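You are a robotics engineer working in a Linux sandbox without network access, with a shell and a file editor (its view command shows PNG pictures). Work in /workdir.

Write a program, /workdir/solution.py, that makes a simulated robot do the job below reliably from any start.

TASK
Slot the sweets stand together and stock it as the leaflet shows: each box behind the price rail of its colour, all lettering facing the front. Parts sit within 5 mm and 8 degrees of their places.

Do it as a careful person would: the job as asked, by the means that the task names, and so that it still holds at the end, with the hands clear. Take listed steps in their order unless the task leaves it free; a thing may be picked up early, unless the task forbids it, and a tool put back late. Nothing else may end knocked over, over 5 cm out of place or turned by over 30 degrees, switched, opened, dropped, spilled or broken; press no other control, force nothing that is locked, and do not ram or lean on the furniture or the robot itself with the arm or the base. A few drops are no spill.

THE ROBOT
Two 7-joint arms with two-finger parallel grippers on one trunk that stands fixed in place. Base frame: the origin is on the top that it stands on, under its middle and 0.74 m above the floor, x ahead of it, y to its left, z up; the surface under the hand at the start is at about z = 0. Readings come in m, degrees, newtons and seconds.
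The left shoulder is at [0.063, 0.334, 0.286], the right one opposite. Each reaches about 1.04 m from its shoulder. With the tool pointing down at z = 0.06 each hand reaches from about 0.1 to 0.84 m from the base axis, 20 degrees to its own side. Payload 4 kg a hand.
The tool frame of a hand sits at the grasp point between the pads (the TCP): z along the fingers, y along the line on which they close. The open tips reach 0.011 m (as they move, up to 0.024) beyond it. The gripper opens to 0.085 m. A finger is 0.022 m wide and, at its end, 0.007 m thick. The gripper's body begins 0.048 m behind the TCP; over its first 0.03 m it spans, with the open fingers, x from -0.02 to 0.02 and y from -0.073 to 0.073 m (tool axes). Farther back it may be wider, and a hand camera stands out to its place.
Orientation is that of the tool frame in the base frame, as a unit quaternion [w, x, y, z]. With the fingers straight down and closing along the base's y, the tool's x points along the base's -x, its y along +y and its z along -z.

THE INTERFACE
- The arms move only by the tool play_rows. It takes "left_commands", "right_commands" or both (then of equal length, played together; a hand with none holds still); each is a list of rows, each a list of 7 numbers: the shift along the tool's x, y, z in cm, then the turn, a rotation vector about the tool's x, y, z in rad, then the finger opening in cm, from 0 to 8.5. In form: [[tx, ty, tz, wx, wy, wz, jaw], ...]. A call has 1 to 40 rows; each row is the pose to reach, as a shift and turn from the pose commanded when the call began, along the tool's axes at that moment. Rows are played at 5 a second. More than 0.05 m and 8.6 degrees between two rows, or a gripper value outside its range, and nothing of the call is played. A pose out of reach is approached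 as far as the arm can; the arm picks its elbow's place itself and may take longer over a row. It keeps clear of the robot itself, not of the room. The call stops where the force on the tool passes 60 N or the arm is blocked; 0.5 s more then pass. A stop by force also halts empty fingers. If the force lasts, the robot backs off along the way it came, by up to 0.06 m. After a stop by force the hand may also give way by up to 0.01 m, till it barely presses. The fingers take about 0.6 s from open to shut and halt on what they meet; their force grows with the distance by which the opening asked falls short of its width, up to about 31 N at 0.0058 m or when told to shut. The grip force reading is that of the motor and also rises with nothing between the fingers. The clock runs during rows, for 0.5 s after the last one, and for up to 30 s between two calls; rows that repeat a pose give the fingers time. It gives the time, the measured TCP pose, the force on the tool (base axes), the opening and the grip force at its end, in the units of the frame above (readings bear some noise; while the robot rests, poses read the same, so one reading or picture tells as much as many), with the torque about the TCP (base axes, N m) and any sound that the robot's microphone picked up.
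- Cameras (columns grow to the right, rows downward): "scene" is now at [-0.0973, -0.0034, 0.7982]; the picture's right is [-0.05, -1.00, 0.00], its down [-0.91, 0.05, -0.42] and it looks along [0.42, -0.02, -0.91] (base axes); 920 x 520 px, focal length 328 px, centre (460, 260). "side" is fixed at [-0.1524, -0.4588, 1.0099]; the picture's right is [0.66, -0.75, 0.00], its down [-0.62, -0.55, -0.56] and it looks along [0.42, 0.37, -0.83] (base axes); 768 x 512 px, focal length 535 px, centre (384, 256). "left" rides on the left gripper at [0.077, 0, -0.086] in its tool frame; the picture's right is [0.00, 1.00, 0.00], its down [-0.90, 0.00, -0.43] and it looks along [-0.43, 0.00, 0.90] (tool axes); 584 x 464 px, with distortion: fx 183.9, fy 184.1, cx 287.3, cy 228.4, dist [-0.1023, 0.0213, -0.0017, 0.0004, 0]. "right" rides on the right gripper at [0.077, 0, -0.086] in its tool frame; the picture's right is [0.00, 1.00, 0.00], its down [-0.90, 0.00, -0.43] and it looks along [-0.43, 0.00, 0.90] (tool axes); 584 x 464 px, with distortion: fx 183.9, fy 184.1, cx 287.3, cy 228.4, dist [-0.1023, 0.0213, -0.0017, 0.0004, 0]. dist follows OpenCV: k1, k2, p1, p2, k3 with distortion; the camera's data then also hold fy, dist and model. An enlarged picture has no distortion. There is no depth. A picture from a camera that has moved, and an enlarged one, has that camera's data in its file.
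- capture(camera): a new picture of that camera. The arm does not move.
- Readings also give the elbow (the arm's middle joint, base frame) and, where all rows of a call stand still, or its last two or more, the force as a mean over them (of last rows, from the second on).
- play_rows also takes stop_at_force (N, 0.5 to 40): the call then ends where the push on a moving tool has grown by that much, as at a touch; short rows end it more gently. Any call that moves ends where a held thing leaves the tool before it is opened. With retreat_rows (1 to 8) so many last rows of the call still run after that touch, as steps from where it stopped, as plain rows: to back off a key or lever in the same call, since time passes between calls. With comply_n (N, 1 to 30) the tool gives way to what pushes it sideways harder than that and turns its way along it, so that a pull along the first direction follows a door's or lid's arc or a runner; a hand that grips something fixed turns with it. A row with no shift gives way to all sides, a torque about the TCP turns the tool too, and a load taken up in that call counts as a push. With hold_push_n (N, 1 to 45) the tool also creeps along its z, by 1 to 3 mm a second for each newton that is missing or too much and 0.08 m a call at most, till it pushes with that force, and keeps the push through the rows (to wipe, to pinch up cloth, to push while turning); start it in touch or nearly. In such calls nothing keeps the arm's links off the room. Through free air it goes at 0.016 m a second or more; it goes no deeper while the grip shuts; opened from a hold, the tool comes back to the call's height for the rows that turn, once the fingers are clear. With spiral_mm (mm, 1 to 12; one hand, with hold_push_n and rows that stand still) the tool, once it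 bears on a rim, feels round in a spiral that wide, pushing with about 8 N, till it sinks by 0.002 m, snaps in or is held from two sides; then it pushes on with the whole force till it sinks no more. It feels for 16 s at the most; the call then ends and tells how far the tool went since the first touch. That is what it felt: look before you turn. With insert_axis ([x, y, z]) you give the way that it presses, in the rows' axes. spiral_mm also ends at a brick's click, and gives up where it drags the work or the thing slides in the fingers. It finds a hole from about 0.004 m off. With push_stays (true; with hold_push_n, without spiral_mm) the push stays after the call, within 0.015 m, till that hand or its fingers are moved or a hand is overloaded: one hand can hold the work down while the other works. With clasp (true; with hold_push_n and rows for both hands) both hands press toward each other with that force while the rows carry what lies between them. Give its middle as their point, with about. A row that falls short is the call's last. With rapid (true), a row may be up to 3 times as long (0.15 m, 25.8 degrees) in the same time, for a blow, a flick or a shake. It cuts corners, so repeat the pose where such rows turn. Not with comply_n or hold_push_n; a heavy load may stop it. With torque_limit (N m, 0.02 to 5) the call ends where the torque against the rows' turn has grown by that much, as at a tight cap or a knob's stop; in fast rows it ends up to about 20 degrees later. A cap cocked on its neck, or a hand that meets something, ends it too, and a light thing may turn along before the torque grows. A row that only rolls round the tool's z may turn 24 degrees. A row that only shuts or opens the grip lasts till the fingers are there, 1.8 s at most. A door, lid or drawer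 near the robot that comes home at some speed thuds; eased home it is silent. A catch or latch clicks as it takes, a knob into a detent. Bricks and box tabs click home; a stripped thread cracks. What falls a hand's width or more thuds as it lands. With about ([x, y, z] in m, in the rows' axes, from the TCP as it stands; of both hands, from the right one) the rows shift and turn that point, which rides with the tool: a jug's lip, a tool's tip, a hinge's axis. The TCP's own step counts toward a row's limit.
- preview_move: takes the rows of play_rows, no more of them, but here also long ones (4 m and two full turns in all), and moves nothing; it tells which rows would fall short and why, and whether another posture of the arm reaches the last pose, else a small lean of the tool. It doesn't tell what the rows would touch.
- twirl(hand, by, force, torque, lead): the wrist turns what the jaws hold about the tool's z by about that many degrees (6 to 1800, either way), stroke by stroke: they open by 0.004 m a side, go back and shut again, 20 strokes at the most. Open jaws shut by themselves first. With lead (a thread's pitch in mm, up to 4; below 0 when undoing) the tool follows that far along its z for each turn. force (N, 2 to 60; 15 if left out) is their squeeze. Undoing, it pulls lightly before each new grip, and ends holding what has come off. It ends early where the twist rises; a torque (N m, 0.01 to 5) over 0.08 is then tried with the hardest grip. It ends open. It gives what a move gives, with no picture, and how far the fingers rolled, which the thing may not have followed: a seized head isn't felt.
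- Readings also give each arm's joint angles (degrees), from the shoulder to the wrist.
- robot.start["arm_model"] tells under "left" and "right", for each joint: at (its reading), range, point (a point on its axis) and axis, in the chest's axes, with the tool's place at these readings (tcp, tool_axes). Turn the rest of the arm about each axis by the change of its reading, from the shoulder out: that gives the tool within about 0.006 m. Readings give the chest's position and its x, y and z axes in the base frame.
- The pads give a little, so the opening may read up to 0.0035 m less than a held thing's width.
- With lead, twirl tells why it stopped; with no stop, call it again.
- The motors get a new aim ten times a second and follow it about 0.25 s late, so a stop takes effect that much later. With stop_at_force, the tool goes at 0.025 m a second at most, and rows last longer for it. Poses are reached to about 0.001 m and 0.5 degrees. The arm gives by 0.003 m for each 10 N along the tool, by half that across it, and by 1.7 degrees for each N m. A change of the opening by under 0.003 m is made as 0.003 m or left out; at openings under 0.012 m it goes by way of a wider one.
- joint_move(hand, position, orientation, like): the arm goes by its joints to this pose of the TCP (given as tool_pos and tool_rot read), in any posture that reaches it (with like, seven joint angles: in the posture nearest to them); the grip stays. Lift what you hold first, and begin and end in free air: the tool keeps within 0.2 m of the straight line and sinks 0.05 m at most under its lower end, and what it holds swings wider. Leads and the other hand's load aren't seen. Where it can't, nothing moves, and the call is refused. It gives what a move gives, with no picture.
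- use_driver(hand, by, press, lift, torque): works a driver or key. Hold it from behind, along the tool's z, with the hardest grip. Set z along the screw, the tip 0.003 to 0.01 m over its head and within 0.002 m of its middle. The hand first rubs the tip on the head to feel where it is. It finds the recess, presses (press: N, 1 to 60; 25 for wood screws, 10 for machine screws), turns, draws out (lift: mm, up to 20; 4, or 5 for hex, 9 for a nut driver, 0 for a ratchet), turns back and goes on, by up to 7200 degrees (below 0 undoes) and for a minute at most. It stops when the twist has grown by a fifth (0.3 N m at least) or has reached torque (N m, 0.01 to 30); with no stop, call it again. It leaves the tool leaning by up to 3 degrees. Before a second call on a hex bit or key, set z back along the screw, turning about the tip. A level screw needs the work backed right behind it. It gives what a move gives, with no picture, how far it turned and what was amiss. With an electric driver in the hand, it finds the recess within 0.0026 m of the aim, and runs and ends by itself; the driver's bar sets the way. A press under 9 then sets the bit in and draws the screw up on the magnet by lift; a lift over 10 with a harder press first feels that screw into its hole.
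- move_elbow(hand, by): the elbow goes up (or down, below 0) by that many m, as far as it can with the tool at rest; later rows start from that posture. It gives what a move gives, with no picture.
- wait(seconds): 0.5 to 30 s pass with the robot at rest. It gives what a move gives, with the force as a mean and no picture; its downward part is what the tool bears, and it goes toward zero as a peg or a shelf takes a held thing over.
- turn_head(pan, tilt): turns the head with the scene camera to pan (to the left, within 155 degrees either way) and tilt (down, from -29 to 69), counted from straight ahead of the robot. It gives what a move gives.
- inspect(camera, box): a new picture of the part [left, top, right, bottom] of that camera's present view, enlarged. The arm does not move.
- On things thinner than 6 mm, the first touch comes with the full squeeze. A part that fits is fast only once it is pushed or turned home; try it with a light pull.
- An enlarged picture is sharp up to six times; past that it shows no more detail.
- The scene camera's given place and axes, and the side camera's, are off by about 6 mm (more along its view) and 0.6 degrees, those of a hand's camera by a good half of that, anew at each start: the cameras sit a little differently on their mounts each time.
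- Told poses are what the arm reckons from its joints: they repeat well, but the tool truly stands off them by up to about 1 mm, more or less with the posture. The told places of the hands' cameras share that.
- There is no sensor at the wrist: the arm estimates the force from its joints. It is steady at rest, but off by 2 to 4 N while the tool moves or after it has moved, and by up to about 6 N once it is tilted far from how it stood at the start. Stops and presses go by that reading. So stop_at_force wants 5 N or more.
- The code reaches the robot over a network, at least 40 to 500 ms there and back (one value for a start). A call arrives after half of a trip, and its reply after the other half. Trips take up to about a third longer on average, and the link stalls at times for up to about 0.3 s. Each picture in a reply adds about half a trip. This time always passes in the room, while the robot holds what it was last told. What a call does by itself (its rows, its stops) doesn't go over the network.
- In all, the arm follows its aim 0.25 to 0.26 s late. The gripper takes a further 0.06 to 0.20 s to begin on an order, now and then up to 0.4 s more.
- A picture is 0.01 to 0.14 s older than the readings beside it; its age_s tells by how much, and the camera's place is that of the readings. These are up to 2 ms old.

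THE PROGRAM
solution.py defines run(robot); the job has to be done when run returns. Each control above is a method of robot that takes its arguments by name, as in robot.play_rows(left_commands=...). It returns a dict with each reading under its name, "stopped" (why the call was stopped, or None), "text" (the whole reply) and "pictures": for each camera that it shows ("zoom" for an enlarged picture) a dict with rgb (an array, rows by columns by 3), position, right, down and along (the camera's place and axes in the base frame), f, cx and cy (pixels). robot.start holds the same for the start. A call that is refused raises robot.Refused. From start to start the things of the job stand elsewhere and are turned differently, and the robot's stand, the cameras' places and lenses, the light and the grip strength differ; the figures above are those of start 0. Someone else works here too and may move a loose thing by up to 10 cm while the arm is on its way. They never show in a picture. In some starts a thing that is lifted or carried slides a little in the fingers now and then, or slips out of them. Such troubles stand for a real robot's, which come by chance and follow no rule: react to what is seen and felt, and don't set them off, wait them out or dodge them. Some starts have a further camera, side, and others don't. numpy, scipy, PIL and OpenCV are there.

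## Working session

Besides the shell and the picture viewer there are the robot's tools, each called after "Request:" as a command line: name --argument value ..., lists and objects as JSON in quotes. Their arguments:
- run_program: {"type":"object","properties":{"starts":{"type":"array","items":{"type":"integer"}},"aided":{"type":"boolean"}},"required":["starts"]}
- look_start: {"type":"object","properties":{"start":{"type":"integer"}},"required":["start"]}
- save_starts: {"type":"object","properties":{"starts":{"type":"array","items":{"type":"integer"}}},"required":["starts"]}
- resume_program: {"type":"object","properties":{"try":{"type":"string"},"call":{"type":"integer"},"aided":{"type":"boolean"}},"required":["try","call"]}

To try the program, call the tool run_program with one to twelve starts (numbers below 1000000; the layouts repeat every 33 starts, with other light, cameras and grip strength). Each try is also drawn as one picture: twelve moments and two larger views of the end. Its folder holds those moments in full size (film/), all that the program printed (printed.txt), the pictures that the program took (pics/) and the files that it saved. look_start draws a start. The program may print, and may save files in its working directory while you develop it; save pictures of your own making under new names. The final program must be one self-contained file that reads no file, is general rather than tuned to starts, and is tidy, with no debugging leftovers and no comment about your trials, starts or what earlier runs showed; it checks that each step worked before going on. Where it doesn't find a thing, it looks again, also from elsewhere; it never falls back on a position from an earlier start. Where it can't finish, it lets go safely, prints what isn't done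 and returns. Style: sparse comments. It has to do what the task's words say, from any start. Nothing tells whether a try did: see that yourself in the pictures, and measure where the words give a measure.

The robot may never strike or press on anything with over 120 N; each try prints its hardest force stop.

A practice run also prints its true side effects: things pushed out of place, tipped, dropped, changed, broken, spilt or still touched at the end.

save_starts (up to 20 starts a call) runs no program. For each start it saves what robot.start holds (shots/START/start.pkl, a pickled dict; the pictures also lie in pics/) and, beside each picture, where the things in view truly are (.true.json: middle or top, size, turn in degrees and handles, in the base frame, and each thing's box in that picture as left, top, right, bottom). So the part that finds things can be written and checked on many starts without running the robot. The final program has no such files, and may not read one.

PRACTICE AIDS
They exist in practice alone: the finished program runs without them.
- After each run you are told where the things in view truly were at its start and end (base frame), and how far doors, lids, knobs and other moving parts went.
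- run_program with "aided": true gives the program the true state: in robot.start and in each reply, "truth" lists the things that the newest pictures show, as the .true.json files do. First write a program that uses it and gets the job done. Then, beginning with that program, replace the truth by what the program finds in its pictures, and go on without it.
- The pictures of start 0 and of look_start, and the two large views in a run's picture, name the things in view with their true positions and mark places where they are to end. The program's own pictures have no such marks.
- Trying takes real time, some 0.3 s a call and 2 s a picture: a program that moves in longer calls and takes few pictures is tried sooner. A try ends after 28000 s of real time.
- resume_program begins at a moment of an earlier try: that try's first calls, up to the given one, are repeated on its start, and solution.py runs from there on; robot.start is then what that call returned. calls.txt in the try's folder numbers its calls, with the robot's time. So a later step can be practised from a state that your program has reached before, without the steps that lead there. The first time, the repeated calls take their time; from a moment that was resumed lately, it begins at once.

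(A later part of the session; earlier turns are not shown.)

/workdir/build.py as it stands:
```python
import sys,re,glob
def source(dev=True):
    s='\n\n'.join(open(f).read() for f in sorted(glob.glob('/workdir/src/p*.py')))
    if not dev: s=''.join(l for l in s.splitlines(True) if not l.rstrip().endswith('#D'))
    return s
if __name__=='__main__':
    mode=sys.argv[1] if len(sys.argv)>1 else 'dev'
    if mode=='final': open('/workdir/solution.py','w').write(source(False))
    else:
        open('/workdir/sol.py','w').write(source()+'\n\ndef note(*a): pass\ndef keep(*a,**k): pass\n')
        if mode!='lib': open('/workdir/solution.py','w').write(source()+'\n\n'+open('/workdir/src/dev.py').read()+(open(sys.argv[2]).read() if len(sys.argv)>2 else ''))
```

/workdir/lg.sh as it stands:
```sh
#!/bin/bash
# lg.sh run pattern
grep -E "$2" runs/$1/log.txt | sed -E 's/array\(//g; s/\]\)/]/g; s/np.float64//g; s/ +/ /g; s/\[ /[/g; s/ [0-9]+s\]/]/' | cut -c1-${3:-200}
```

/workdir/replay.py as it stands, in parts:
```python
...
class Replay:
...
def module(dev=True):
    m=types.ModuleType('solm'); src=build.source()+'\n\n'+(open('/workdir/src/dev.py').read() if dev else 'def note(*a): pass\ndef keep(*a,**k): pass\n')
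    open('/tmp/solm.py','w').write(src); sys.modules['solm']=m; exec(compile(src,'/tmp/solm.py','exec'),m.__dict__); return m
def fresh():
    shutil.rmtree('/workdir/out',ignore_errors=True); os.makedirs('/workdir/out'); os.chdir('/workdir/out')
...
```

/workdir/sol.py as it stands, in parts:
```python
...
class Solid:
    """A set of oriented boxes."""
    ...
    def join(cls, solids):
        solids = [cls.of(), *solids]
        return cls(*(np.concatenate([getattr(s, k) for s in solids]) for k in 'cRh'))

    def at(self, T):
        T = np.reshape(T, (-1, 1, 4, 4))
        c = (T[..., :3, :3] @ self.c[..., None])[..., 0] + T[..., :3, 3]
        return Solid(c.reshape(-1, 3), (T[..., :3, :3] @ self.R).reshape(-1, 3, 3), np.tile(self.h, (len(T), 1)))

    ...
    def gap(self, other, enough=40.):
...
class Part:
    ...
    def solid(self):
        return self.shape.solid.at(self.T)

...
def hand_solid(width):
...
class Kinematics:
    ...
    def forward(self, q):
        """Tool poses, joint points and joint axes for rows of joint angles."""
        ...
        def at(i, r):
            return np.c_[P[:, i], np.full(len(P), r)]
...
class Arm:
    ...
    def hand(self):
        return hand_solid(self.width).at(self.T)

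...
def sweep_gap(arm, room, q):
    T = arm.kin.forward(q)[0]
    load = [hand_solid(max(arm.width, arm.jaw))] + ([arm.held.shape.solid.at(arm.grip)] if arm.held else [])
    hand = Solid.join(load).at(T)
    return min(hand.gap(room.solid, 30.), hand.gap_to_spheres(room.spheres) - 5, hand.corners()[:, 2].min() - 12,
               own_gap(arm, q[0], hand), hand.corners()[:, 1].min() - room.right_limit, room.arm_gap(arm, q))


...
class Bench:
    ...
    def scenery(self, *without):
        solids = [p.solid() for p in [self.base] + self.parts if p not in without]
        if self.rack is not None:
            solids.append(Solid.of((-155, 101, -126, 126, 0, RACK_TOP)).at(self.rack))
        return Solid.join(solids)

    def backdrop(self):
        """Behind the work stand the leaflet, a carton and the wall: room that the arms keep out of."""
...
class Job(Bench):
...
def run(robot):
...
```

```bash
cd /workdir && ./lg.sh 009_start2 "plan|SETBACK|PLACED|stop:|text:|dropped|REFUSED|pushed" 190 | head -150
```

```text
[26 58s] plan left side right cost 4.8 at [436. -455. 5. 0. 0. -69.] G [23. 0. 99.] [0.26 0. -0.97] [-1. 0. -0.3] 24 0 25 
[41 106s] pushed [0.15 -0.02 0.11 -0.13 -0.06 -0.08] [-1.2 -0.6 3.7]
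[46 110s] PLACED left side [-0.61 0.44 -2.35 -0.08 0.55 -0.12] 0.82
[46 110s] plan right side right cost 6.6 at [395. -471. 6. 0. 0. -69.] G [28. 0. 101.] [0.26 0. -0.97] [-1. 0. -0.3] 24 0 25 
[61 141s] pushed [0.24 -0.06 -0.49 0.02 -0.04 -0.06] [0.3 1.4 -2.3]
[66 146s] PLACED right side [0.45 0.25 -0.1 -0.2 0.33 -0.01] 0.84
[66 146s] plan lowest shelf right cost 3.2 at [329. 183. 11. -1. -2. -12.] G [0. 0. 22.] [0. 0. -1.] [0. 1. 0.] 70 0 25 
[83 182s] pushed [-0.8 1.04 1.71 -0.16 0.15 -0.1 ] [-1.6 2.7 3.9]
[87 185s] PLACED lowest shelf [-0.53 0.54 -0.37 -0.14 -0.01 0.01] 0.86
[87 185s] plan middle shelf right cost 1.7 at [126. 171. 2. -1. -1. 106.] G [0. 0. 22.] [0. 0. -1.] [0. 1. 0.] 70 0 25 
[103 219s] pushed [0.11 0.2 0.39 -0.15 0.13 0.12] [-0.9 2.7 3.9]
[107 222s] PLACED middle shelf [-0.44 0.33 0.02 0.09 0.16 0.24] 1.0
[107 222s] plan top shelf right cost 3.2 at [467. 134. 5. 3. 0. 6.] G [0. -18. 22.] [0. 0. -1.] [0. 1. 0.] 70 0 25 
[124 256s] pushed [0.85 0.8 2.63 0.84 -0.47 0.16] [-0.8 0.1 4.7]
[131 268s] pushed [1.01 -0.69 -1.19 -0.23 -0.34 -0.16] [0.4 1. 4.6]
[136 271s] PLACED top shelf [-0.2 0.21 -1.17 0.08 -0.22 -0.08] 0.09
[136 271s] plan header right cost 4.0 at [354. -484. 5. 0. -0. 21.] G [0. 0. 62.] [0. 0. -1.] [0. 1. 0.] 22 0 25 
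[155 309s] pushed [-0.25 0.2 -0.92 -0.22 -0.03 0.22] [-2.2 2.4 -0.2]
[160 312s] PLACED header [0. -0.29 1.07 -0.02 -1.06 -0.18] 0.17
[160 312s] plan blue rail right cost 12.4 at [226. -520. 10. 0. 0. 21.] G [0. -6. 38.] [0. 0.26 -0.97] [0. -1. -0.3] 20 4 25 
[178 351s] pushed [0.2 -0.96 2.58 0.86 -4.1 0.23] [-3.5 0.6 9.5]
[185 363s] pushed [0.4 -0.23 2.41 0.77 -4.16 0.5 ] [-4.2 0.4 8.1]
[192 375s] pushed [-0. -0.26 -0.04 0.26 -4.24 -0.13] [-2.2 0. 2.6]
[197 378s] PLACED blue rail [0.34 -0.02 1.07 0.04 0.91 0.07] 0.07
[197 378s] plan green rail right cost 9.2 at [314. -502. 10. 0. -1. 21.] G [0. -6. 38.] [0. 0.26 -0.97] [0. -1. -0.3] 20 0 25 
[215 415s] stop: play_rows stopped in row 9 (right hand): the force on the tool changed by as much as was asked; the commanded pose now lies on the row's line, as far along as t
[215 415s] pushed [0.72 -0.57 5.99 0.32 -0.28 -0.16] [-1.6 1. 0.4]
[222 427s] stop: play_rows stopped in row 9 (right hand): the force on the tool changed by as much as was asked; the commanded pose now lies on the row's line, as far along as t
[222 427s] pushed [0.69 -0.08 7.37 0.76 -0.21 0.37] [-1.5 1.2 2.4]
[229 439s] stop: play_rows stopped in row 9 (right hand): the force on the tool changed by as much as was asked; the commanded pose now lies on the row's line, as far along as t
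[229 439s] pushed [0.41 1.36 5.77 0.27 -0.11 -0. ] [-1.1 3.1 2.4]
[236 452s] pushed [1.48 0.98 6.25 0.71 0.01 -0.21] [-2.7 2.7 12.3]
[243 464s] stop: play_rows stopped in row 9 (right hand): the force on the tool changed by as much as was asked; the commanded pose now lies on the row's line, as far along as t
[243 464s] pushed [0.68 1.18 8.52 0.86 0.03 -0.39] [-2. 2.4 0.3]
[250 476s] stop: play_rows stopped in row 9 (right hand): the force on the tool changed by as much as was asked; the commanded pose now lies on the row's line, as far along as t
[250 476s] pushed [1.01 -0.12 6.58 0.15 -0.25 0.63] [-2.5 2.1 1.7]
[257 488s] stop: play_rows stopped in row 9 (right hand): the force on the tool changed by as much as was asked; the commanded pose now lies on the row's line, as far along as t
[257 488s] pushed [1.52 0.32 6.46 0.71 -0.77 -0.07] [-2.6 3.7 0.3]
[264 501s] stop: play_rows stopped in row 9 (right hand): the force on the tool changed by as much as was asked; the commanded pose now lies on the row's line, as far along as t
[264 501s] pushed [-0.5 -0.24 5.53 -0.02 0.18 0.03] [-0.3 1.5 1. ]
[265 502s] SETBACK the green rail does not go in
[271 515s] plan green rail right cost 8.5 at [312. -499. 10. 0. -0. 21.] G [0. -6. 38.] [0. 0.26 -0.97] [0. -1. -0.3] 20 0 25 
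[286 541s] stop: play_rows stopped in row 9 (right hand): the force on the tool changed by as much as was asked; the commanded pose now lies on the row's line, as far along as t
[286 541s] pushed [0.37 1.62 9.23 1.55 0.08 0.2 ] [-2.9 1.7 4.3]
[293 553s] stop: play_rows stopped in row 9 (right hand): the force on the tool changed by as much as was asked; the commanded pose now lies on the row's line, as far along as t
[293 553s] pushed [-0.24 0.89 7.52 0.79 -0.15 0.07] [-3. 2.9 1.4]
[300 565s] stop: play_rows stopped in row 9 (right hand): the force on the tool changed by as much as was asked; the commanded pose now lies on the row's line, as far along as t
[300 565s] pushed [0.47 0.83 8.35 0.84 -0.38 -0.31] [-0.2 1.7 2.1]
[307 577s] stop: play_rows stopped in row 9 (right hand): the force on the tool changed by as much as was asked; the commanded pose now lies on the row's line, as far along as t
[307 577s] pushed [-0.03 0.28 8.64 0.18 0.14 0.37] [-0.4 1.2 4.7]
[314 589s] stop: play_rows stopped in row 9 (right hand): the force on the tool changed by as much as was asked; the commanded pose now lies on the row's line, as far along as t
[314 589s] pushed [0.41 1.67 8.17 1.33 -0.28 -0.15] [-1.2 2.4 1.2]
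[321 601s] stop: play_rows stopped in row 9 (right hand): the force on the tool changed by as much as was asked; the commanded pose now lies on the row's line, as far along as t
[321 601s] pushed [0.27 0.05 7.57 0.48 -0.01 0.32] [0. 1.3 2.4]
[328 614s] stop: play_rows stopped in row 9 (right hand): the force on the tool changed by as much as was asked; the commanded pose now lies on the row's line, as far along as t
[328 614s] pushed [0.49 1.09 8.27 1.5 -0.43 -0.23] [-0.1 1.5 3.2]
[335 626s] stop: play_rows stopped in row 9 (right hand): the force on the tool changed by as much as was asked; the commanded pose now lies on the row's line, as far along as t
[335 626s] pushed [1.44 0.66 8.93 0.68 -0.43 0.14] [-2.3 2.3 2.9]
[336 627s] SETBACK the green rail does not go in
[340 635s] stop: play_rows stopped in row 7 (right hand): the force on the tool changed by as much as was asked; the commanded pose now lies on the row's line, as far along as t
[342 639s] plan green rail right cost 8.3 at [312. -501. 10. -0. 0. 21.] G [0. -6. 38.] [0. 0.26 -0.97] [0. -1. -0.3] 20 0 25 
[350 650s] stop: play_rows stopped in row 6 (right hand): the held thing left the tool; the commanded pose is now the measured one
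[350 650s] SETBACK the green rail slipped out of the right hand
[351 650s] keep 63 dropped [314.3 -507.5 107. -140.3 96.57 18.14]
[354 656s] plan green rail right cost 8.0 at [337. -506. 10. -0. -0. 24.] G [0. 0. 36.] [0. 0. -1.] [0. -1. 0.] 20 0 25 
[361 672s] plan green rail right cost 7.9 at [335. -511. 10. -0. -0. 24.] G [0. 0. 36.] [0. 0. -1.] [0. -1. 0.] 20 0 25 
[368 688s] plan green rail right cost 8.0 at [337. -506. 10. -0. -0. 24.] G [0. 0. 36.] [0. 0. -1.] [0. -1. 0.] 20 0 25 
[375 704s] plan green rail right cost 8.1 at [334. -510. 10. 0. -0. 24.] G [0. 0. 36.] [0. 0. -1.] [0. -1. 0.] 20 0 25 
[382 720s] plan green rail right cost 8.1 at [336. -506. 10. 0. -0. 24.] G [0. 0. 36.] [0. 0. -1.] [0. -1. 0.] 20 0 25 
[389 736s] plan green rail right cost 8.2 at [336. -506. 10. 0. -0. 24.] G [0. 0. 36.] [0. 0. -1.] [0. -1. 0.] 20 0 25 
[396 752s] plan green rail right cost 8.0 at [337. -507. 10. 0. 0. 24.] G [0. 0. 36.] [0. 0. -1.] [0. -1. 0.] 20 0 25 
[403 769s] plan green rail right cost 7.9 at [337. -509. 10. -0. -0. 24.] G [0. 0. 36.] [0. 0. -1.] [0. -1. 0.] 20 0 25 
[410 785s] SETBACK there is no hold on a green rail
[410 785s] plan green rail right cost 8.2 at [336. -507. 10. 0. 0. 24.] G [0. 0. 36.] [0. 0. -1.] [0. -1. 0.] 20 0 25 
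[417 801s] plan green rail right cost 7.7 at [335. -516. 10. 0. 0. 23.] G [0. 0. 36.] [0. 0. -1.] [0. -1. 0.] 20 0 25 
[421 810s] plan green rail right cost 8.2 at [313. -500. 10. 0. -0. 21.] G [0. -6. 38.] [0. 0.26 -0.97] [0. -1. -0.3] 20 0 25 
[446 856s] pushed [0.15 0.08 1.14 -0.08 -0.03 0.05] [-3. 2.5 5. ]
[450 860s] PLACED green rail [0.36 0.12 -1.42 -0.19 0.36 -0.12] 0.85
[450 860s] plan red rail right cost 12.0 at [288. -557. 10. 0. -1. 21.] G [0. 0. 36.] [0. 0. -1.] [0. -1. 0.] 20 0 25 
[466 893s] pushed [0.18 1.08 2.14 0.4 -0.08 -0.31] [-1.9 0.6 9.1]
[470 897s] PLACED red rail [0.02 -0.3 -0.39 -0.02 0.25 -0.27] 0.49
[470 897s] plan left blue box right cost 4.4 at [264. 20. -1. -1. -1. 10.] G [0. 0. 56.] [0. 0. -1.] [-1. 0. 0.] 54 0 25 
[512 989s] SETBACK the left blue box does not go in
[518 1000s] plan left blue box right cost 1.8 at [273. 23. 1. -1. -1. 6.] G [0. 0. 56.] [0. 0. -1.] [-1. 0. 0.] 54 0 25 
[560 1077s] SETBACK the left blue box does not go in
[567 1089s] plan left blue box right cost 1.8 at [270. 22. 1. -1. -1. 6.] G [0. 0. 56.] [0. 0. -1.] [-1. 0. 0.] 54 0 25 
[609 1165s] SETBACK the left blue box does not go in
[616 1177s] plan left blue box right cost 1.8 at [266. 20. 1. -1. -1. 6.] G [0. 0. 56.] [0. 0. -1.] [-1. 0. 0.] 54 0 25 
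[642 1223s] pushed [0.6 -0.84 0.28 -0.04 -0.07 -0.23] [-0.5 -4.3 10.9]
[645 1228s] PLACED left blue box [0.1 0.52 0.59 -0.07 0.04 0.06] 0.0
[645 1228s] plan middle blue box left cost 8.3 at [181. -183. -1. -1. 2. 171.] G [6. 0. 56.] [-0.26 0. -0.97] [1. 0. -0.3] 54 0 25 
[661 1266s] pushed [-0.14 0.26 -1.07 0.11 -0.02 0.03] [-1. -0.2 1. ]
[664 1269s] PLACED middle blue box [0.15 0.23 0.31 -0.19 0.09 0.06] 0.03
[664 1269s] plan right blue box left cost 5.4 at [235. -193. -0. 0. -1. -179.] G [6. 0. 56.] [-0.26 0. -0.97] [1. 0. -0.3] 54 0 25 
[678 1294s] pushed [-0.14 0.77 -0.39 0.06 0.21 0.1 ] [-0.6 0.2 0.6]
[681 1297s] PLACED right blue box [-0.02 -0.11 0.61 -0.18 -0.01 -0.34] 0.17
[681 1297s] plan left green box left cost 0.7 at [221. -264. 1. -1. 1. 170.] G [0. 0. 56.] [0. 0. -1.] [1. 0. 0.] 54 0 25 
[694 1321s] pushed [0.16 -0.43 -0.96 -0.11 0.17 -0.07] [0.1 -0.5 1.2]
[697 1324s] PLACED left green box [1.91 1.4 3.28 0.35 0.65 -0.1 ] 0.88
[697 1324s] SETBACK the left green box does not sit in its place
[697 1324s] plan left green box left cost 0.2 at [429. -99. 85. -1. 1. 171.] G [0. 0. 56.] [0. 0. -1.] [1. 0. 0.] 54 0 25 
[710 1345s] pushed [-0.27 -0.08 -1.15 -0.12 0.06 -0.1 ] [1.7 0. 0.7]
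[713 1348s] PLACED left green box [1.62 0.55 2.79 0.05 0.44 -0.09] 0.87
[713 1348s] plan middle green box left cost 3.1 at [272. -284. -0. -1. 0. -1.] G [0. 0. 56.] [0. 0. -1.] [-1. 0. 0.] 54 0 25 
[728 1374s] pushed [0.97 -0.26 -1.12 0.05 -0.18 0.04] [2.5 1.1 2.5]
[731 1377s] PLACED middle green box [-1.59 0.21 2.44 -0.14 -0.45 -0.23] 0.86
[731 1377s] plan right green box left cost 4.8 at [206. 24. 3. -0. -0. 22.] G [0. 0. 56.] [0. 0. -1.] [-1. 0. 0.] 54 0 25 
[746 1404s] pushed [2.44 -3.62 1.73 -1.11 -0.5 -0.07] [-1.5 1.5 14.3]
[749 1408s] PLACED right green box [-0.11 -0.11 0.56 0.11 0.01 -0.1 ] 0.0
[749 1408s] plan left red box left cost 0.9 at [260. -103. -0. -1. -0. -3.] G [0. 0. 56.] [0. 0. -1.] [-1. 0. 0.] 54 0 25 
[764 1435s] pushed [0.43 0.25 -0.9 0.12 -0.07 0.14] [0. 1.5 2.1]
[767 1438s] PLACED left red box [-0.53 0.08 1.63 0.13 -0.34 -0.2 ] 0.9
[767 1438s] plan middle red box left cost 4.8 at [112. -72. 0. -0. 0. 148.] G [0. 0. 64.] [0. 0. -1.] [1. 0. 0.] 54 0 25 
[780 1461s] pushed [-0.21 -0.12 -1.37 -0.12 0.01 -0.03] [-0.3 1. 0.1]
[783 1464s] PLACED middle red box [0.76 -0.05 2.65 0.03 0.64 -0.42] 0.98
[783 1464s] plan right red box left cost 9.8 at [160. -277. 2. -2. -0. 31.] G [6. 0. 56.] [-0.26 0. -0.97] [1. 0. -0.3] 54 0 25 
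[797 1508s] pushed [-0.28 0.26 -0.52 -0.02 -0.06 -0.01] [-0.6 1.1 0.1]
[800 1511s] PLACED right red box [0.65 -0.21 1.42 0.19 0.78 -0.91] 0.93
```

View /workdir/runs/009_start2/film.png

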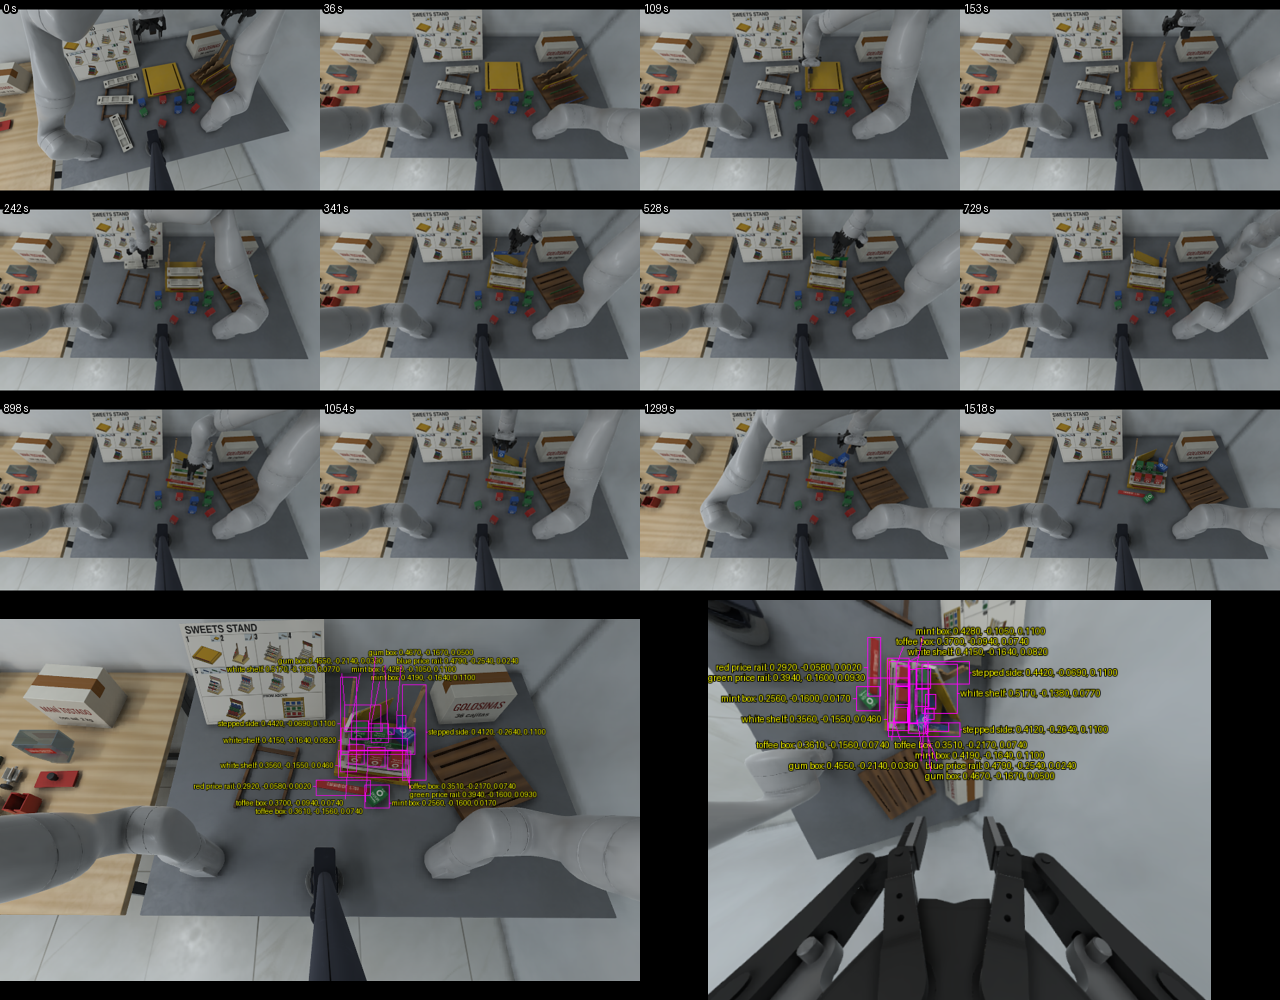

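```bash
cd /workdir && awk -F'[][ ]' '$2>=107 && $2<=137' runs/009_start2/log.txt | sed -E 's/array\(//g; s/\]\)/]/g; s/np.float64//g; s/ +/ /g; s/\[ /[/g; s/ [0-9]+s\]/]/' | cut -c1-260; ls runs/009_start2/k0[23]*; cat mont.py
```

```text
[107 222s] witness scene [0.8 0.91 402.52]
[107 222s] sight whole [0.01 -6.45 -0.39 0.08 0.05 0.04] play [-0.21 0.09 0.02 0.09 0.11 0.15] leans [-0.12 0.13] spare -0.1 error [-0.44 0.33 0.02 0.09 0.16 0.24]
[107 222s] keep 30 sight [0.99 144.2 0.91 221.43]
[107 222s] keep 31 sight [1. 177.6 0.91 409.57]
[107 222s] PLACED middle shelf [-0.44 0.33 0.02 0.09 0.16 0.24] 1.0
[107 222s] plan top shelf right cost 3.2 at [467. 134. 5. 3. 0. 6.] G [0. -18. 22.] [0. 0. -1.] [0. 1. 0.] 70 0 25 
[109 228s] route right 230 1 0 [46. 50. 0. 71. -3. 57. 52.] rows 12
[111 232s] track white shelf [1. 130.8] [-0.23 -0.53 1.72 0.48 -0.33 0.32]
[111 232s] keep 32 pick None
[115 240s] gripped 56.0 [-2.1 -0.2 4.5] [0.22 -0.14 -0.13 -0.07 -0.05 -0.11]
[116 242s] route right 0 1 50 [23. 22. -0. 101. 0. 57. 67.] joints
[120 246s] witness scene [0.6 0.13 89.51]
[121 246s] witness left [0.37 0.12 83.2 ]
[121 246s] sight whole [5.26 -0.07 -0.1 0.02 0.04 0.02] play [0.64 -0.28 0.34 0.02 0.82 0.07] leans [-0.11 0.1 ] spare -0.0 error [-23.3 0.71 59.54 0.87 0.21 0.09]
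[121 246s] keep 33 sight [1. 68.36 0.12 25.22]
[122 251s] align [0.11 0.02 0.33]
[123 253s] entered [0.46 0.69 16.41 -1.42 -0.46 0.16] lag 1.2 [-0.9 1.6 3.7]
[124 256s] resync [0.41 0.72 -3.16 -0.47 0.84 -0.15]
[124 256s] pushed [0.85 0.8 2.63 0.84 -0.47 0.16] [-0.8 0.1 4.7]
[125 258s] resync [0.31 -0.62 2.67 0.41 -0.89 -0. ]
[127 258s] witness scene [0.69 0.15 105.68]
[128 258s] witness left [0.32 0.13 88.51]
[128 258s] sight whole [2.62 0.1 -1.35 0.02 -0.01 -0.1 ] play [-0.17 0.21 0.37 -0.06 8.65 -0.12] leans [-0.19 0.39] spare -0.8 error [-2.25 1.85 31.85 8.74 -0.06 0.32]
[128 258s] keep 34 sight [0.96 78.05 0.11 26.13]
[129 263s] align [-0.57 -0.39 0.79]
[130 265s] resync [-0.2 0.54 -2.03 -0.07 0.76 0.11]
[130 265s] entered [0.6 0.19 17.23 -1.29 -0.09 -0.1 ] lag 0.0 [-3.1 1.7 4.7]
[131 268s] pushed [1.01 -0.69 -1.19 -0.23 -0.34 -0.16] [0.4 1. 4.6]
[132 270s] resync [-0.46 -0.37 2.63 0.17 -0.72 0.17]
[135 271s] witness scene [0.77 0.17 107.77]
[136 271s] witness left [0.66 0.15 96.25]
[136 271s] sight whole [-0.93 -1.03 -1.22 0.03 -0.06 0.15] play [-0.15 0.37 0.18 0.07 -0.16 -0.05] leans [-0.23 0.34] spare -0.8 error [-0.2 0.21 -1.17 0.08 -0.22 -0.08]
[136 271s] keep 35 sight [0.09 15.11 0.12 46.16]
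[136 271s] PLACED top shelf [-0.2 0.21 -1.17 0.08 -0.22 -0.08] 0.09
[136 271s] plan header right cost 4.0 at [354. -484. 5. 0. -0. 21.] G [0. 0. 62.] [0. 0. -1.] [0. 1. 0.] 22 0 25 
runs/009_start2/k020_066_sight.jpg
runs/009_start2/k021_066_sight.jpg
runs/009_start2/k022_070_pick.jpg
runs/009_start2/k023_079_sight.jpg
runs/009_start2/k024_079_sight.jpg
runs/009_start2/k025_087_sight.jpg
runs/009_start2/k026_087_sight.jpg
runs/009_start2/k027_091_pick.jpg
runs/009_start2/k028_100_sight.jpg
runs/009_start2/k029_100_sight.jpg
runs/009_start2/k030_107_sight.jpg
runs/009_start2/k031_107_sight.jpg
runs/009_start2/k032_111_pick.jpg
runs/009_start2/k033_121_sight.jpg
runs/009_start2/k034_128_sight.jpg
runs/009_start2/k035_136_sight.jpg
runs/009_start2/k036_141_pick.jpg
runs/009_start2/k037_152_sight.jpg
runs/009_start2/k038_160_sight.jpg
runs/009_start2/k039_165_pick.jpg
import cv2,sys,numpy as np
def mont(files,out,cols=2,scale=1.0,label=True):
    ims=[cv2.imread(f) if isinstance(f,str) else f for f in files]
    h=max(i.shape[0] for i in ims);w=max(i.shape[1] for i in ims)
    L=[]
    for f,i in zip(files,ims):
        c=np.zeros((h,w,3),np.uint8);c[:i.shape[0],:i.shape[1]]=i
        if scale!=1:c=cv2.resize(c,None,fx=scale,fy=scale,interpolation=cv2.INTER_AREA if scale<1 else cv2.INTER_CUBIC)
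        if label and isinstance(f,str):cv2.putText(c,f.split('/')[-1][:-4],(3,14),0,.5,(255,0,255),1)
        L.append(c)
    while len(L)%cols:L.append(np.zeros_like(L[0]))
    cv2.imwrite(out,np.vstack([np.hstack(L[i:i+cols]) for i in range(0,len(L),cols)]))
if __name__=='__main__':
    mont(sys.argv[3:],'m.png',int(sys.argv[1]),float(sys.argv[2]))
```

```bash
cd /workdir && python3 mont.py 2 1.0 runs/009_start2/k03[0345]_*; awk -F'[][ ]' '$2>=95 && $2<=107' runs/009_start2/log.txt | sed -E 's/array\(//g; s/\]\)/]/g; s/np.float64//g; s/ +/ /g; s/\[ /[/g; s/ [0-9]+s\]/]/' | cut -c1-260; for s in 2 10 12 16 1; do echo $s; grep -h "sight whole" runs/009_start$s/log.txt | sed -E 's/.*whole \[([^]]*)\].*/\1/' | awk '{printf "(%.1f %.1f %.1f) ", $1,$2,$3} END{print ""}' | cut -c1-900; done
```

```text
[95 201s] gripped 56.0 [-0.9 2.7 0.1] [0.38 -0.04 0. -0.03 -0.01 -0.28]
[96 204s] route right 0 1 50 [30. 20. -0. 112. 0. 48. 60.] joints
[100 209s] witness scene [0.63 0.69 356.84]
[100 209s] sight whole [-0.34 2.71 0.01 -0.01 0.03 0.03] play [6.33 0.23 3.17 0.05 -0.25 0.03] leans [-0.04 -0.19] spare 0.1 error [-17.87 1.37 56.47 -0.31 0.1 0.2 ]
[100 209s] keep 28 sight [0.66 44.51 0.37 55.25]
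[100 209s] keep 29 sight [0.99 152.45 0.89 444.71]
[101 213s] align [0.59 0.33 -0.32]
[102 215s] entered [0.11 -0.1 14.82 -1.93 0.14 0.12] lag -0.2 [-1.1 1.6 -0.3]
[103 219s] pushed [0.11 0.2 0.39 -0.15 0.13 0.12] [-0.9 2.7 3.9]
[107 222s] witness scene [0.8 0.91 402.52]
[107 222s] sight whole [0.01 -6.45 -0.39 0.08 0.05 0.04] play [-0.21 0.09 0.02 0.09 0.11 0.15] leans [-0.12 0.13] spare -0.1 error [-0.44 0.33 0.02 0.09 0.16 0.24]
[107 222s] keep 30 sight [0.99 144.2 0.91 221.43]
[107 222s] keep 31 sight [1. 177.6 0.91 409.57]
[107 222s] PLACED middle shelf [-0.44 0.33 0.02 0.09 0.16 0.24] 1.0
[107 222s] plan top shelf right cost 3.2 at [467. 134. 5. 3. 0. 6.] G [0. -18. 22.] [0. 0. -1.] [0. 1. 0.] 70 0 25 
2
(1.1 -0.1 0.1) (0.3 -0.1 0.1) (-0.6 0.4 0.1) (-0.3 -0.1 0.1) (0.7 -1.7 -0.7) (-0.4 4.8 0.1) (-0.3 2.7 0.0) (0.0 -6.5 -0.4) (5.3 -0.1 -0.1) (2.6 0.1 -1.4) (-0.9 -1.0 -1.2) (4.0 -3.5 1.3) (1.2 -2.0 -1.0) (-1.2 1.8 0.1) (2.4 -4.3 -2.4) (1.1 -3.2 1.1) (-2.0 -0.7 1.2) (6.2 -0.8 1.5) (-0.5 -0.5 -0.9) (-1.6 -1.1 0.8) (0.7 1.2 0.1) (0.5 -0.4 -1.6) (0.7 -0.2 0.4) (0.4 -0.4 0.5) (1.0 -0.4 1.2) (0.5 -1.6 0.2) (-3.1 -0.7 0.5) (0.2 -0.4 -0.4) (0.2 -0.0 -0.7) (-0.7 -0.5 -0.5) (-3.1 -0.2 0.8) (0.7 0.8 -0.1) (0.6 -0.5 0.2) (0.7 -0.2 -0.3) (-3.0 -5.3 0.6) (-0.3 -1.6 0.5) (-0.2 -0.1 0.6) (-0.4 -0.2 0.2) (-0.3 0.1 0.2) (1.0 -0.7 0.3) (0.3 3.2 0.3) (-0.5 -0.0 0.5) (0.4 0.1 0.5) (0.1 0.0 0.7) (0.0 0.2 0.4) (-0.1 0.1 0.5) (-0.1 -0.2 0.4) (0.1 -0.3 0.6) (-0.4 -0.3 0.4) (-0.2 0.1 0.3) (0.1 -0.4 0.6) (0.3 -0.0 0.6) (-0.0 -0.0 0.5) (0.0 0.1 0.5) (0.0 -0.3 0.7) (-0.0 -0.5 0.6) (-0.0 -0.1 0.6) (0.1 -0.2 0.7) (-0.1 
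10
(0.7 -0.3 0.2) (0.3 0.2 0.4) (0.1 0.1 0.2) (-0.2 -0.0 0.2) (0.0 0.1 -0.2) (-0.0 -0.1 -0.2) (-0.2 -0.1 -0.5) (0.7 -0.2 -1.4) (-0.4 0.1 0.0) (-0.1 -0.2 -0.1) (-0.1 0.2 -0.3) (0.1 0.1 -0.2) (-0.3 -0.2 -0.1) (0.4 0.1 -0.9) (0.0 -0.1 -0.2) (1.9 0.6 -0.2) (0.2 0.1 -0.4) (-0.1 0.1 -0.2) (0.0 0.1 0.1) (-0.3 0.0 0.2) (0.2 -0.2 0.2) (0.0 -0.2 0.2) (-0.1 -0.1 0.0) (0.3 -0.1 0.1) (-0.3 0.9 0.0) (0.5 -0.6 -0.0) (-0.1 -0.2 -0.2) (-0.7 -0.1 -0.0) (0.1 -0.1 0.0) (0.2 0.3 0.1) (0.1 0.0 0.1) (-1.9 -0.4 -0.0) (-0.1 -0.3 0.0) (0.3 0.4 0.1) (0.1 0.2 0.3) (-0.1 0.0 -0.1) (-0.1 0.1 -0.1) (2.1 -0.5 -0.2) (0.1 -0.1 -0.0) 
12
(1.0 -1.2 -0.8) (-0.0 -0.2 -0.7) (0.3 0.2 -0.6) (-0.4 0.1 -0.5) (0.0 0.1 -0.9) (0.0 -0.1 -0.8) (1.2 -0.0 0.5) (-0.2 0.3 0.2) (-1.9 -0.9 -1.0) (-0.0 -0.1 -0.5) (2.1 2.0 -0.5) (0.2 0.0 -0.5) (-2.9 -0.7 -0.4) (0.2 0.1 -0.8) (2.1 1.3 0.7) (-0.1 -0.0 0.2) (0.3 0.1 0.7) (0.2 0.2 0.7) (0.1 -0.3 -0.1) (0.5 -0.1 0.1) (-0.3 -0.7 -0.4) (0.0 -0.1 0.0) (-1.1 -2.0 -0.2) (-0.1 0.0 -0.1) (0.2 0.2 0.0) (-0.2 -0.4 -0.1) (0.5 0.3 0.3) (-0.1 -0.1 0.0) (-0.3 0.3 -0.1) (-0.1 0.3 -0.0) (0.0 -0.2 0.1) (0.0 0.3 0.1) (0.1 -0.2 0.5) (0.1 -0.4 0.7) (-0.1 0.1 -0.3) (0.2 0.1 -0.4) (-0.1 -0.1 0.0) (-0.3 -0.2 0.1) (0.4 0.3 -0.2) (-0.1 -0.4 0.4) 
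16
(1.0 0.5 0.3) (0.0 -0.3 0.2) (-0.4 -0.1 -0.3) (-0.1 -0.1 -0.4) (1.4 -0.1 -0.7) (-0.2 0.2 -0.3) (-0.6 0.2 -0.3) (0.2 0.1 -0.5) (-0.2 -0.0 -0.6) (0.0 -0.1 -0.6) (-0.1 0.2 -0.2) (0.5 -0.1 -0.4) (-0.1 -0.2 -0.4) (0.0 -0.1 -0.7) (-0.2 0.2 -0.3) (-0.1 0.1 -0.3) (0.3 -0.0 -0.4) (0.1 -0.1 -0.3) (-0.6 0.3 0.2) (-0.2 0.2 0.3) (-0.0 -0.1 0.0) (-0.2 0.2 0.4) (0.0 -0.1 -0.1) (-0.2 -0.1 -0.3) (0.7 -0.2 0.2) (-0.5 0.1 -0.2) (0.0 0.1 0.2) (-0.2 0.1 0.0) (0.1 -0.2 -0.0) (-0.0 -0.2 -0.1) (1.1 0.3 0.3) (-0.0 -0.0 0.3) (-0.3 0.1 0.2) (0.1 -0.1 -0.1) (-0.3 0.2 -0.1) (-0.1 -0.1 -0.0) 
1
(0.2 0.3 -0.4) (-0.4 -0.2 -0.5) (0.4 -0.2 0.1) (0.1 0.2 0.1) (-0.1 1.5 -0.7) (-0.2 -0.2 -0.0) (0.2 -1.5 -0.5) (0.4 0.1 -0.5) (-0.4 -0.1 -0.5) (0.2 -0.1 -0.6) (-0.1 0.7 -0.3) (-0.5 0.2 -0.6) (0.2 -0.2 0.1) (-0.1 -0.2 0.2) (0.1 -0.1 0.0) (0.2 -0.1 -0.5) (0.0 0.1 -0.3) (-0.1 0.1 -0.1) (-0.1 1.4 -0.6) (0.1 0.0 -0.6) (-0.2 -0.1 0.1) (-0.0 -0.1 0.2) (0.0 0.3 0.1) (-0.1 -0.0 0.2) (0.1 0.4 -0.3) (-0.1 0.1 -0.5) (-0.2 -0.1 0.1) (0.1 -0.2 0.0) 
```

View /workdir/m.png

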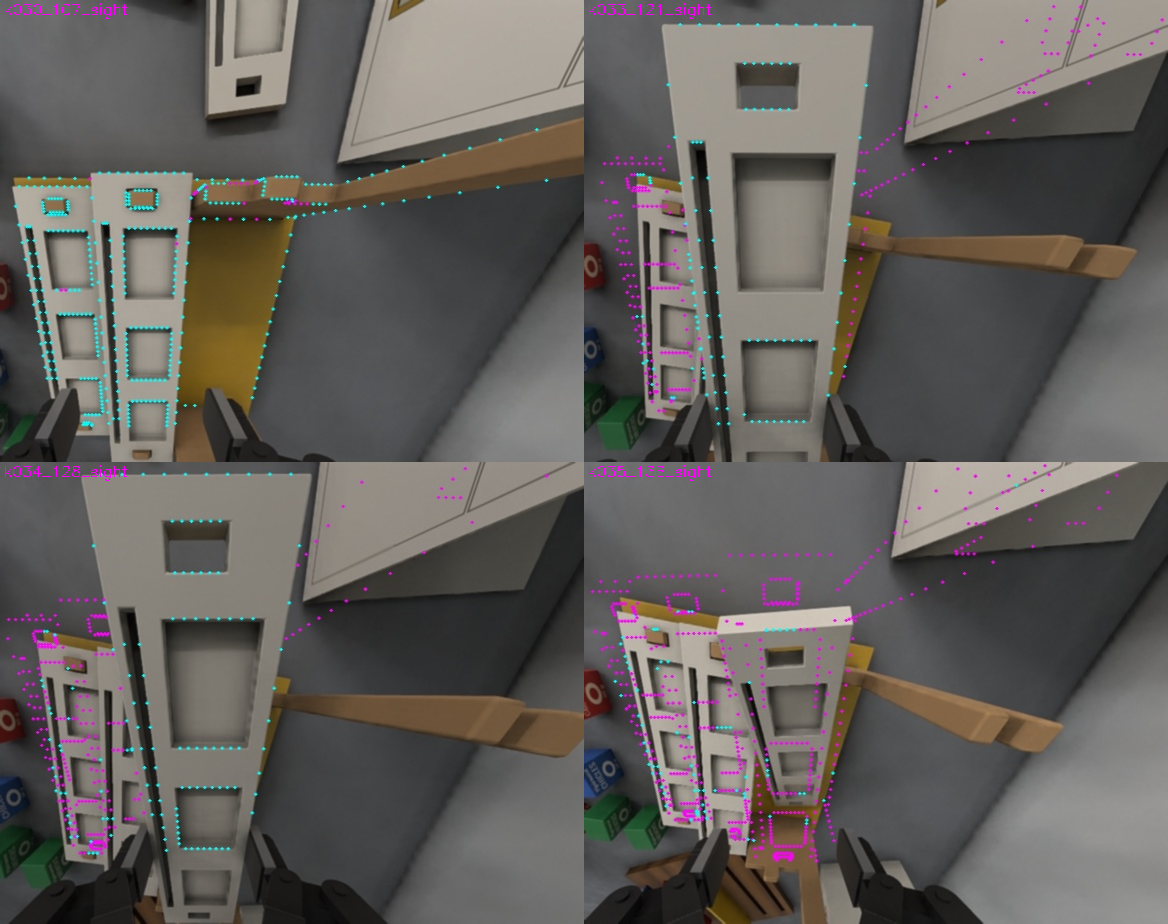

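```bash
cd /workdir && cat replay.py; cat ed.py; ./lg.sh 009_start1 "plan|SETBACK|stop:|text:|dropped|REFUSED|width|out of" 200 | tail -32; echo; cat runs/009_start3/log.txt | cut -c1-250 | head -30
```

```text
"""python3 replay.py runs/NNN_startS [maxcall]: runs the present code against the recorded replies, in out/"""
import sys,os,pickle,glob,cv2,shutil,types
sys.path.insert(0,'/workdir')
import build
class Diverged(BaseException): pass
def records(d):
    f=open(d+'/replies.pkl','rb'); out=[]
    while True:
        try: out.append(pickle.load(f))
        except EOFError: break
    pics=sorted(p for p in glob.glob(d+'/pics/*.png'))
    for name,k,r in out:
        for c,p in r.get('pictures',{}).items():
            m=[x for x in pics if x.endswith('_'+c+'.png')]
            if m: p['file']=m[0]; pics.remove(m[0])
    return out
def load(r):
    r=dict(r)
    if 'pictures' in r: r['pictures']={c:dict(p,rgb=cv2.imread(p['file'])[...,::-1].copy()) for c,p in r['pictures'].items() if 'file' in p}
    return r
class Replay:
    class Refused(Exception): pass
    def __init__(s,d,limit=1e9):
        s.rec=records(os.path.abspath(d)); s.start=load(s.rec[0][2]); s.i=0; s.limit=limit
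    def __getattr__(s,name):
        def f(**k):
            s.i+=1
            # moves that the new code leaves out or adds are passed over
            while name in('inspect','capture') and s.i<len(s.rec) and s.rec[s.i][0] not in('inspect','capture') and LOOSE: s.i+=1
            if s.i>=len(s.rec) or s.i>s.limit: raise Diverged('end of record')
            if s.rec[s.i][0]!=name: raise Diverged(f'{s.i}: {name} but recorded {s.rec[s.i][0]}')
            r=s.rec[s.i][2]
            if 'refused' in r: raise s.Refused(r['refused'])
            return load(r)
        return f
LOOSE=False
def module(dev=True):
    m=types.ModuleType('solm'); src=build.source()+'\n\n'+(open('/workdir/src/dev.py').read() if dev else 'def note(*a): pass\ndef keep(*a,**k): pass\n')
    open('/tmp/solm.py','w').write(src); sys.modules['solm']=m; exec(compile(src,'/tmp/solm.py','exec'),m.__dict__); return m
def fresh():
    shutil.rmtree('/workdir/out',ignore_errors=True); os.makedirs('/workdir/out'); os.chdir('/workdir/out')
def views(m,d):
    """all enlarged pictures of a run as (call, camera name, View), and the Body"""
    R=Replay(d); body=m.Body(R); out=[]; n=0
    for name,k,r in R.rec[1:]:
        if 'refused' in r: continue
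        n+=1
        if 'left_tool_pos' in r:
            for a in body.arms: a.read(r)
        if name=='inspect': out.append((n,k['camera'],m.View(load(r)['pictures']['zoom'],body.cameras[k['camera']],*body.blockers())))
    return out,body
if __name__=='__main__':
    R=Replay(sys.argv[1],int(sys.argv[2]) if len(sys.argv)>2 else 1e9); fresh(); m=module(); m.run(R)
def edit(path,*pairs):
    s=open(path).read()
    for a,b in zip(pairs[::2],pairs[1::2]):
        if isinstance(a,tuple):
            assert s.count(a[0])==1,(a[0],s.count(a[0])); i=s.index(a[0]); j=s.index(a[1],i+1) if a[1] else len(s); s=s[:i]+b+s[j:]
        else:
            assert s.count(a)==1,(a,s.count(a)); s=s.replace(a,b)
    open(path,'w').write(s)
[301 513s] plan middle green box left cost 6.9 at [177. -336. 1. 0. 0. 17.] G [6. 0. 56.] [-0.26 0. -0.97] [1. 0. -0.3] 54 0 25 
[309 522s] REFUSED joint_move it found no way there; nothing moved
[309 522s] SETBACK joint_move was refused: it found no way there; nothing moved
[314 530s] plan middle green box left cost 7.5 at [176. -335. 1. 0. 0. 16.] G [6. 0. 56.] [-0.26 0. -0.97] [1. 0. -0.3] 54 0 25 
[322 539s] REFUSED joint_move it found no way there; nothing moved
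[322 539s] SETBACK joint_move was refused: it found no way there; nothing moved
[327 546s] plan middle green box left cost 7.8 at [176. -334. 1. 0. 0. 16.] G [6. 0. 56.] [-0.26 0. -0.97] [1. 0. -0.3] 54 0 25 
[335 556s] REFUSED joint_move it found no way there; nothing moved
[335 556s] SETBACK joint_move was refused: it found no way there; nothing moved
[340 563s] plan middle green box left cost 8.5 at [176. -333. 1. 0. 0. 16.] G [6. 0. 56.] [-0.26 0. -0.97] [1. 0. -0.3] 54 0 25 
[347 572s] REFUSED joint_move it found no way there; nothing moved
[347 572s] SETBACK joint_move was refused: it found no way there; nothing moved
[351 578s] plan middle green box left cost 8.8 at [146. -272. 1. 1. -0. 157.] G [-6. 0. 56.] [0.26 0. -0.97] [-1. 0. -0.3] 54 0 25 
[368 608s] plan right green box left cost 8.7 at [175. -330. 2. 0. 0. 15.] G [6. 0. 56.] [-0.26 0. -0.97] [1. 0. -0.3] 54 0 25 
[376 628s] REFUSED joint_move it found no way there; nothing moved
[376 628s] SETBACK joint_move was refused: it found no way there; nothing moved
[380 633s] plan right green box left cost 6.8 at [175. -331. 1. -0. 0. 14.] G [6. 0. 56.] [-0.26 0. -0.97] [1. 0. -0.3] 54 0 25 
[387 642s] REFUSED joint_move it found no way there; nothing moved
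[387 642s] SETBACK joint_move was refused: it found no way there; nothing moved
[391 648s] plan right green box left cost 6.8 at [175. -330. 1. -0. 0. 13.] G [6. 0. 56.] [-0.26 0. -0.97] [1. 0. -0.3] 54 0 25 
[398 656s] REFUSED joint_move it found no way there; nothing moved
[398 656s] SETBACK joint_move was refused: it found no way there; nothing moved
[402 662s] plan right green box left cost 6.8 at [175. -329. 1. -0. 0. 13.] G [6. 0. 56.] [-0.26 0. -0.97] [1. 0. -0.3] 54 0 25 
[409 670s] REFUSED joint_move it found no way there; nothing moved
[409 670s] SETBACK joint_move was refused: it found no way there; nothing moved
[413 676s] plan right green box left cost 6.8 at [174. -328. 1. -0. 0. 12.] G [6. 0. 56.] [-0.26 0. -0.97] [1. 0. -0.3] 54 0 25 
[420 685s] REFUSED joint_move it found no way there; nothing moved
[420 685s] SETBACK joint_move was refused: it found no way there; nothing moved
[422 689s] stop: play_rows stopped in row 7 (left hand): the force on the tool changed by as much as was asked; the commanded pose now lies on the row's line, as far along as th
[424 691s] plan right green box left cost 6.8 at [174. -327. 1. 0. 0. 11.] G [6. 0. 56.] [-0.26 0. -0.97] [1. 0. -0.3] 54 0 25 
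[431 699s] REFUSED joint_move it found no way there; nothing moved
[431 699s] SETBACK joint_move was refused: it found no way there; nothing moved

[0 0s 0s] route right 0 1 0 [  0. -25.   0.  70.   0. 105. -90.] joints
[1 3s 6s] route left 0 1 0 [  0. -25.   0.  70.   0. 105.  90.] joints
[5 8s 20s] keep 1 base [array([  0.58, 110.38])]
[5 8s 20s] route left 0 2 0 [66. 48.  0. 49. 18. 78. 80.] joints
[8 14s 32s] keep 2 calibration [  0.94 165.01]
[8 14s 32s] route left 0 1 0 [57. 37.  0. 70. -0. 65.  1.] rows 15
[10 18s 42s] keep 3 calibration [  0.89 154.11]
[10 18s 42s] route left 0 1 0 [ 48.  48.   0.  48. -18.  79. -79.] joints
[12 24s 55s] keep 4 calibration [  0.81 153.37]
[12 24s 55s] calibration left [-2.04 -0.26  4.24 -0.03  0.06  0.31] [ 416.24 -240.12    0.07    0.01    0.03    0.05] [array([ 0.17, -0.  ,  0.19, -0.04,  0.07,  0.03]), array([-0.2 , -0.16,  0.11,  0.07, -0.  , -0.04]), array([ 0.03,  0.16, -0.23,  
[12 24s 55s] route left 0 1 0 [  61.   -9.    0.   99.    2.   81. -131.] rows 12
[14 28s 63s] route left 0 1 0 [  0. -25.   0.  70.   0. 105. -90.] joints
[15 32s 71s] route right 0 1 0 [ 50.   8.   0. 122.  22.  55. -78.] joints
[17 36s 80s] keep 5 calibration [  0.94 153.13]
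[17 36s 80s] route right 0 1 0 [ 13.  -4.   0. 128.  -0.  47.   2.] joints
[19 41s 93s] keep 6 calibration [  0.92 159.44]
[19 41s 93s] route right 0 1 0 [-23.   8.   0. 122. -22.  56.  80.] joints
[21 47s 106s] keep 7 calibration [ 0.43 79.07]
[21 47s 106s] Traceback (most recent call last):
  File "solution.py", line 1811, in run
    try: _run(_Rec(robot))
         ~~~~^^^^^^^^^^^^^
  File "solution.py", line 1767, in run
    job.survey()
    ~~~~~~~~~~^^
  File "solution.py", line 1377, in survey
    self.calibrate(arm)
    ~~~~~~~~~~~~~~^^^^^
  File "solution.py", line 1306, in calibrate
    raise Setback(f'the {arm.name} camera does not show the base well')
```

```bash
cd /workdir && python3 mont.py 2 1.0 runs/009_start3/k00[4567]_*; cat > t_x.py <<'E'
import replay,numpy as np,sys
R=replay.Replay('runs/009_start2',116); replay.fresh(); m=replay.module()
orig=m.free_swing
def fs(arm,room,a,b):
    r=orig(arm,room,a,b)
    if R.i>=115:
        q=np.linspace(a,b,12)
        print(R.i,r,'ends',m.sweep_gap(arm,room,q[:1]),m.sweep_gap(arm,room,q[-1:]))
        if r:
            for x in q:
                T=arm.kin.forward(x)[0]; hand=m.Solid.join([m.hand_solid(arm.width),arm.held.shape.solid.at(arm.grip)]).at(T)
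                print(np.round(T[0,:3,3]), round(hand.gap(J.scenery(arm.held),60),1), round(hand.gap(J.backdrop(),60),1))
    return r
m.free_swing=fs
oi=m.Job.__init__
def init(s,r):
    global J; J=s; oi(s,r)
m.Job.__init__=init
m.run(R)
E
python3 t_x.py 2>&1 | tail -40
```

```text
116 False ends -24.48731780206998 22.007546698062242
116 False ends -24.48731780206998 22.007546698062242
116 True ends -24.48731780206998 22.05759414516901
[468. 111.  88.] 40.9 -24.5
[475.  86. 106.] 28.2 -25.2
[480.  62. 123.] 6.4 -24.5
[483.  36. 140.] -14.5 -22.4
[485.  11. 155.] -21.3 -18.8
[484. -14. 171.] -18.5 -12.6
[482. -40. 185.] -14.5 10.5
[479. -64. 198.] -9.4 19.4
[473. -89. 211.] -3.0 28.9
[ 466. -113.  223.] 4.3 39.2
[ 458. -136.  234.] 12.7 50.1
[ 447. -159.  244.] 22.1 60
lf.call('joint_move', hand=arm.name, position=[float(v) / 1000 for v in T[:3, 3]],
                      orientation=[float(v) for v in (w, x, y, z)], like=[float(v) for v in q])
  File "/tmp/solm.py", line 754, in call
    reply = getattr(self.robot, name)(**arguments)
  File "/tmp/solm.py", line 1800, in f
    try: r = getattr(s.r, name)(**k)
             ~~~~~~~~~~~~~~~~~~^^^^^
  File "/workdir/replay.py", line 30, in f
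    if s.i>=len(s.rec) or s.i>s.limit: raise Diverged('end of record')
                                       ^^^^^^^^^^^^^^^^^^^^^^^^^^^^^^^
replay.Diverged: end of record

sim 242 s, real 23 s, cpu 26
```

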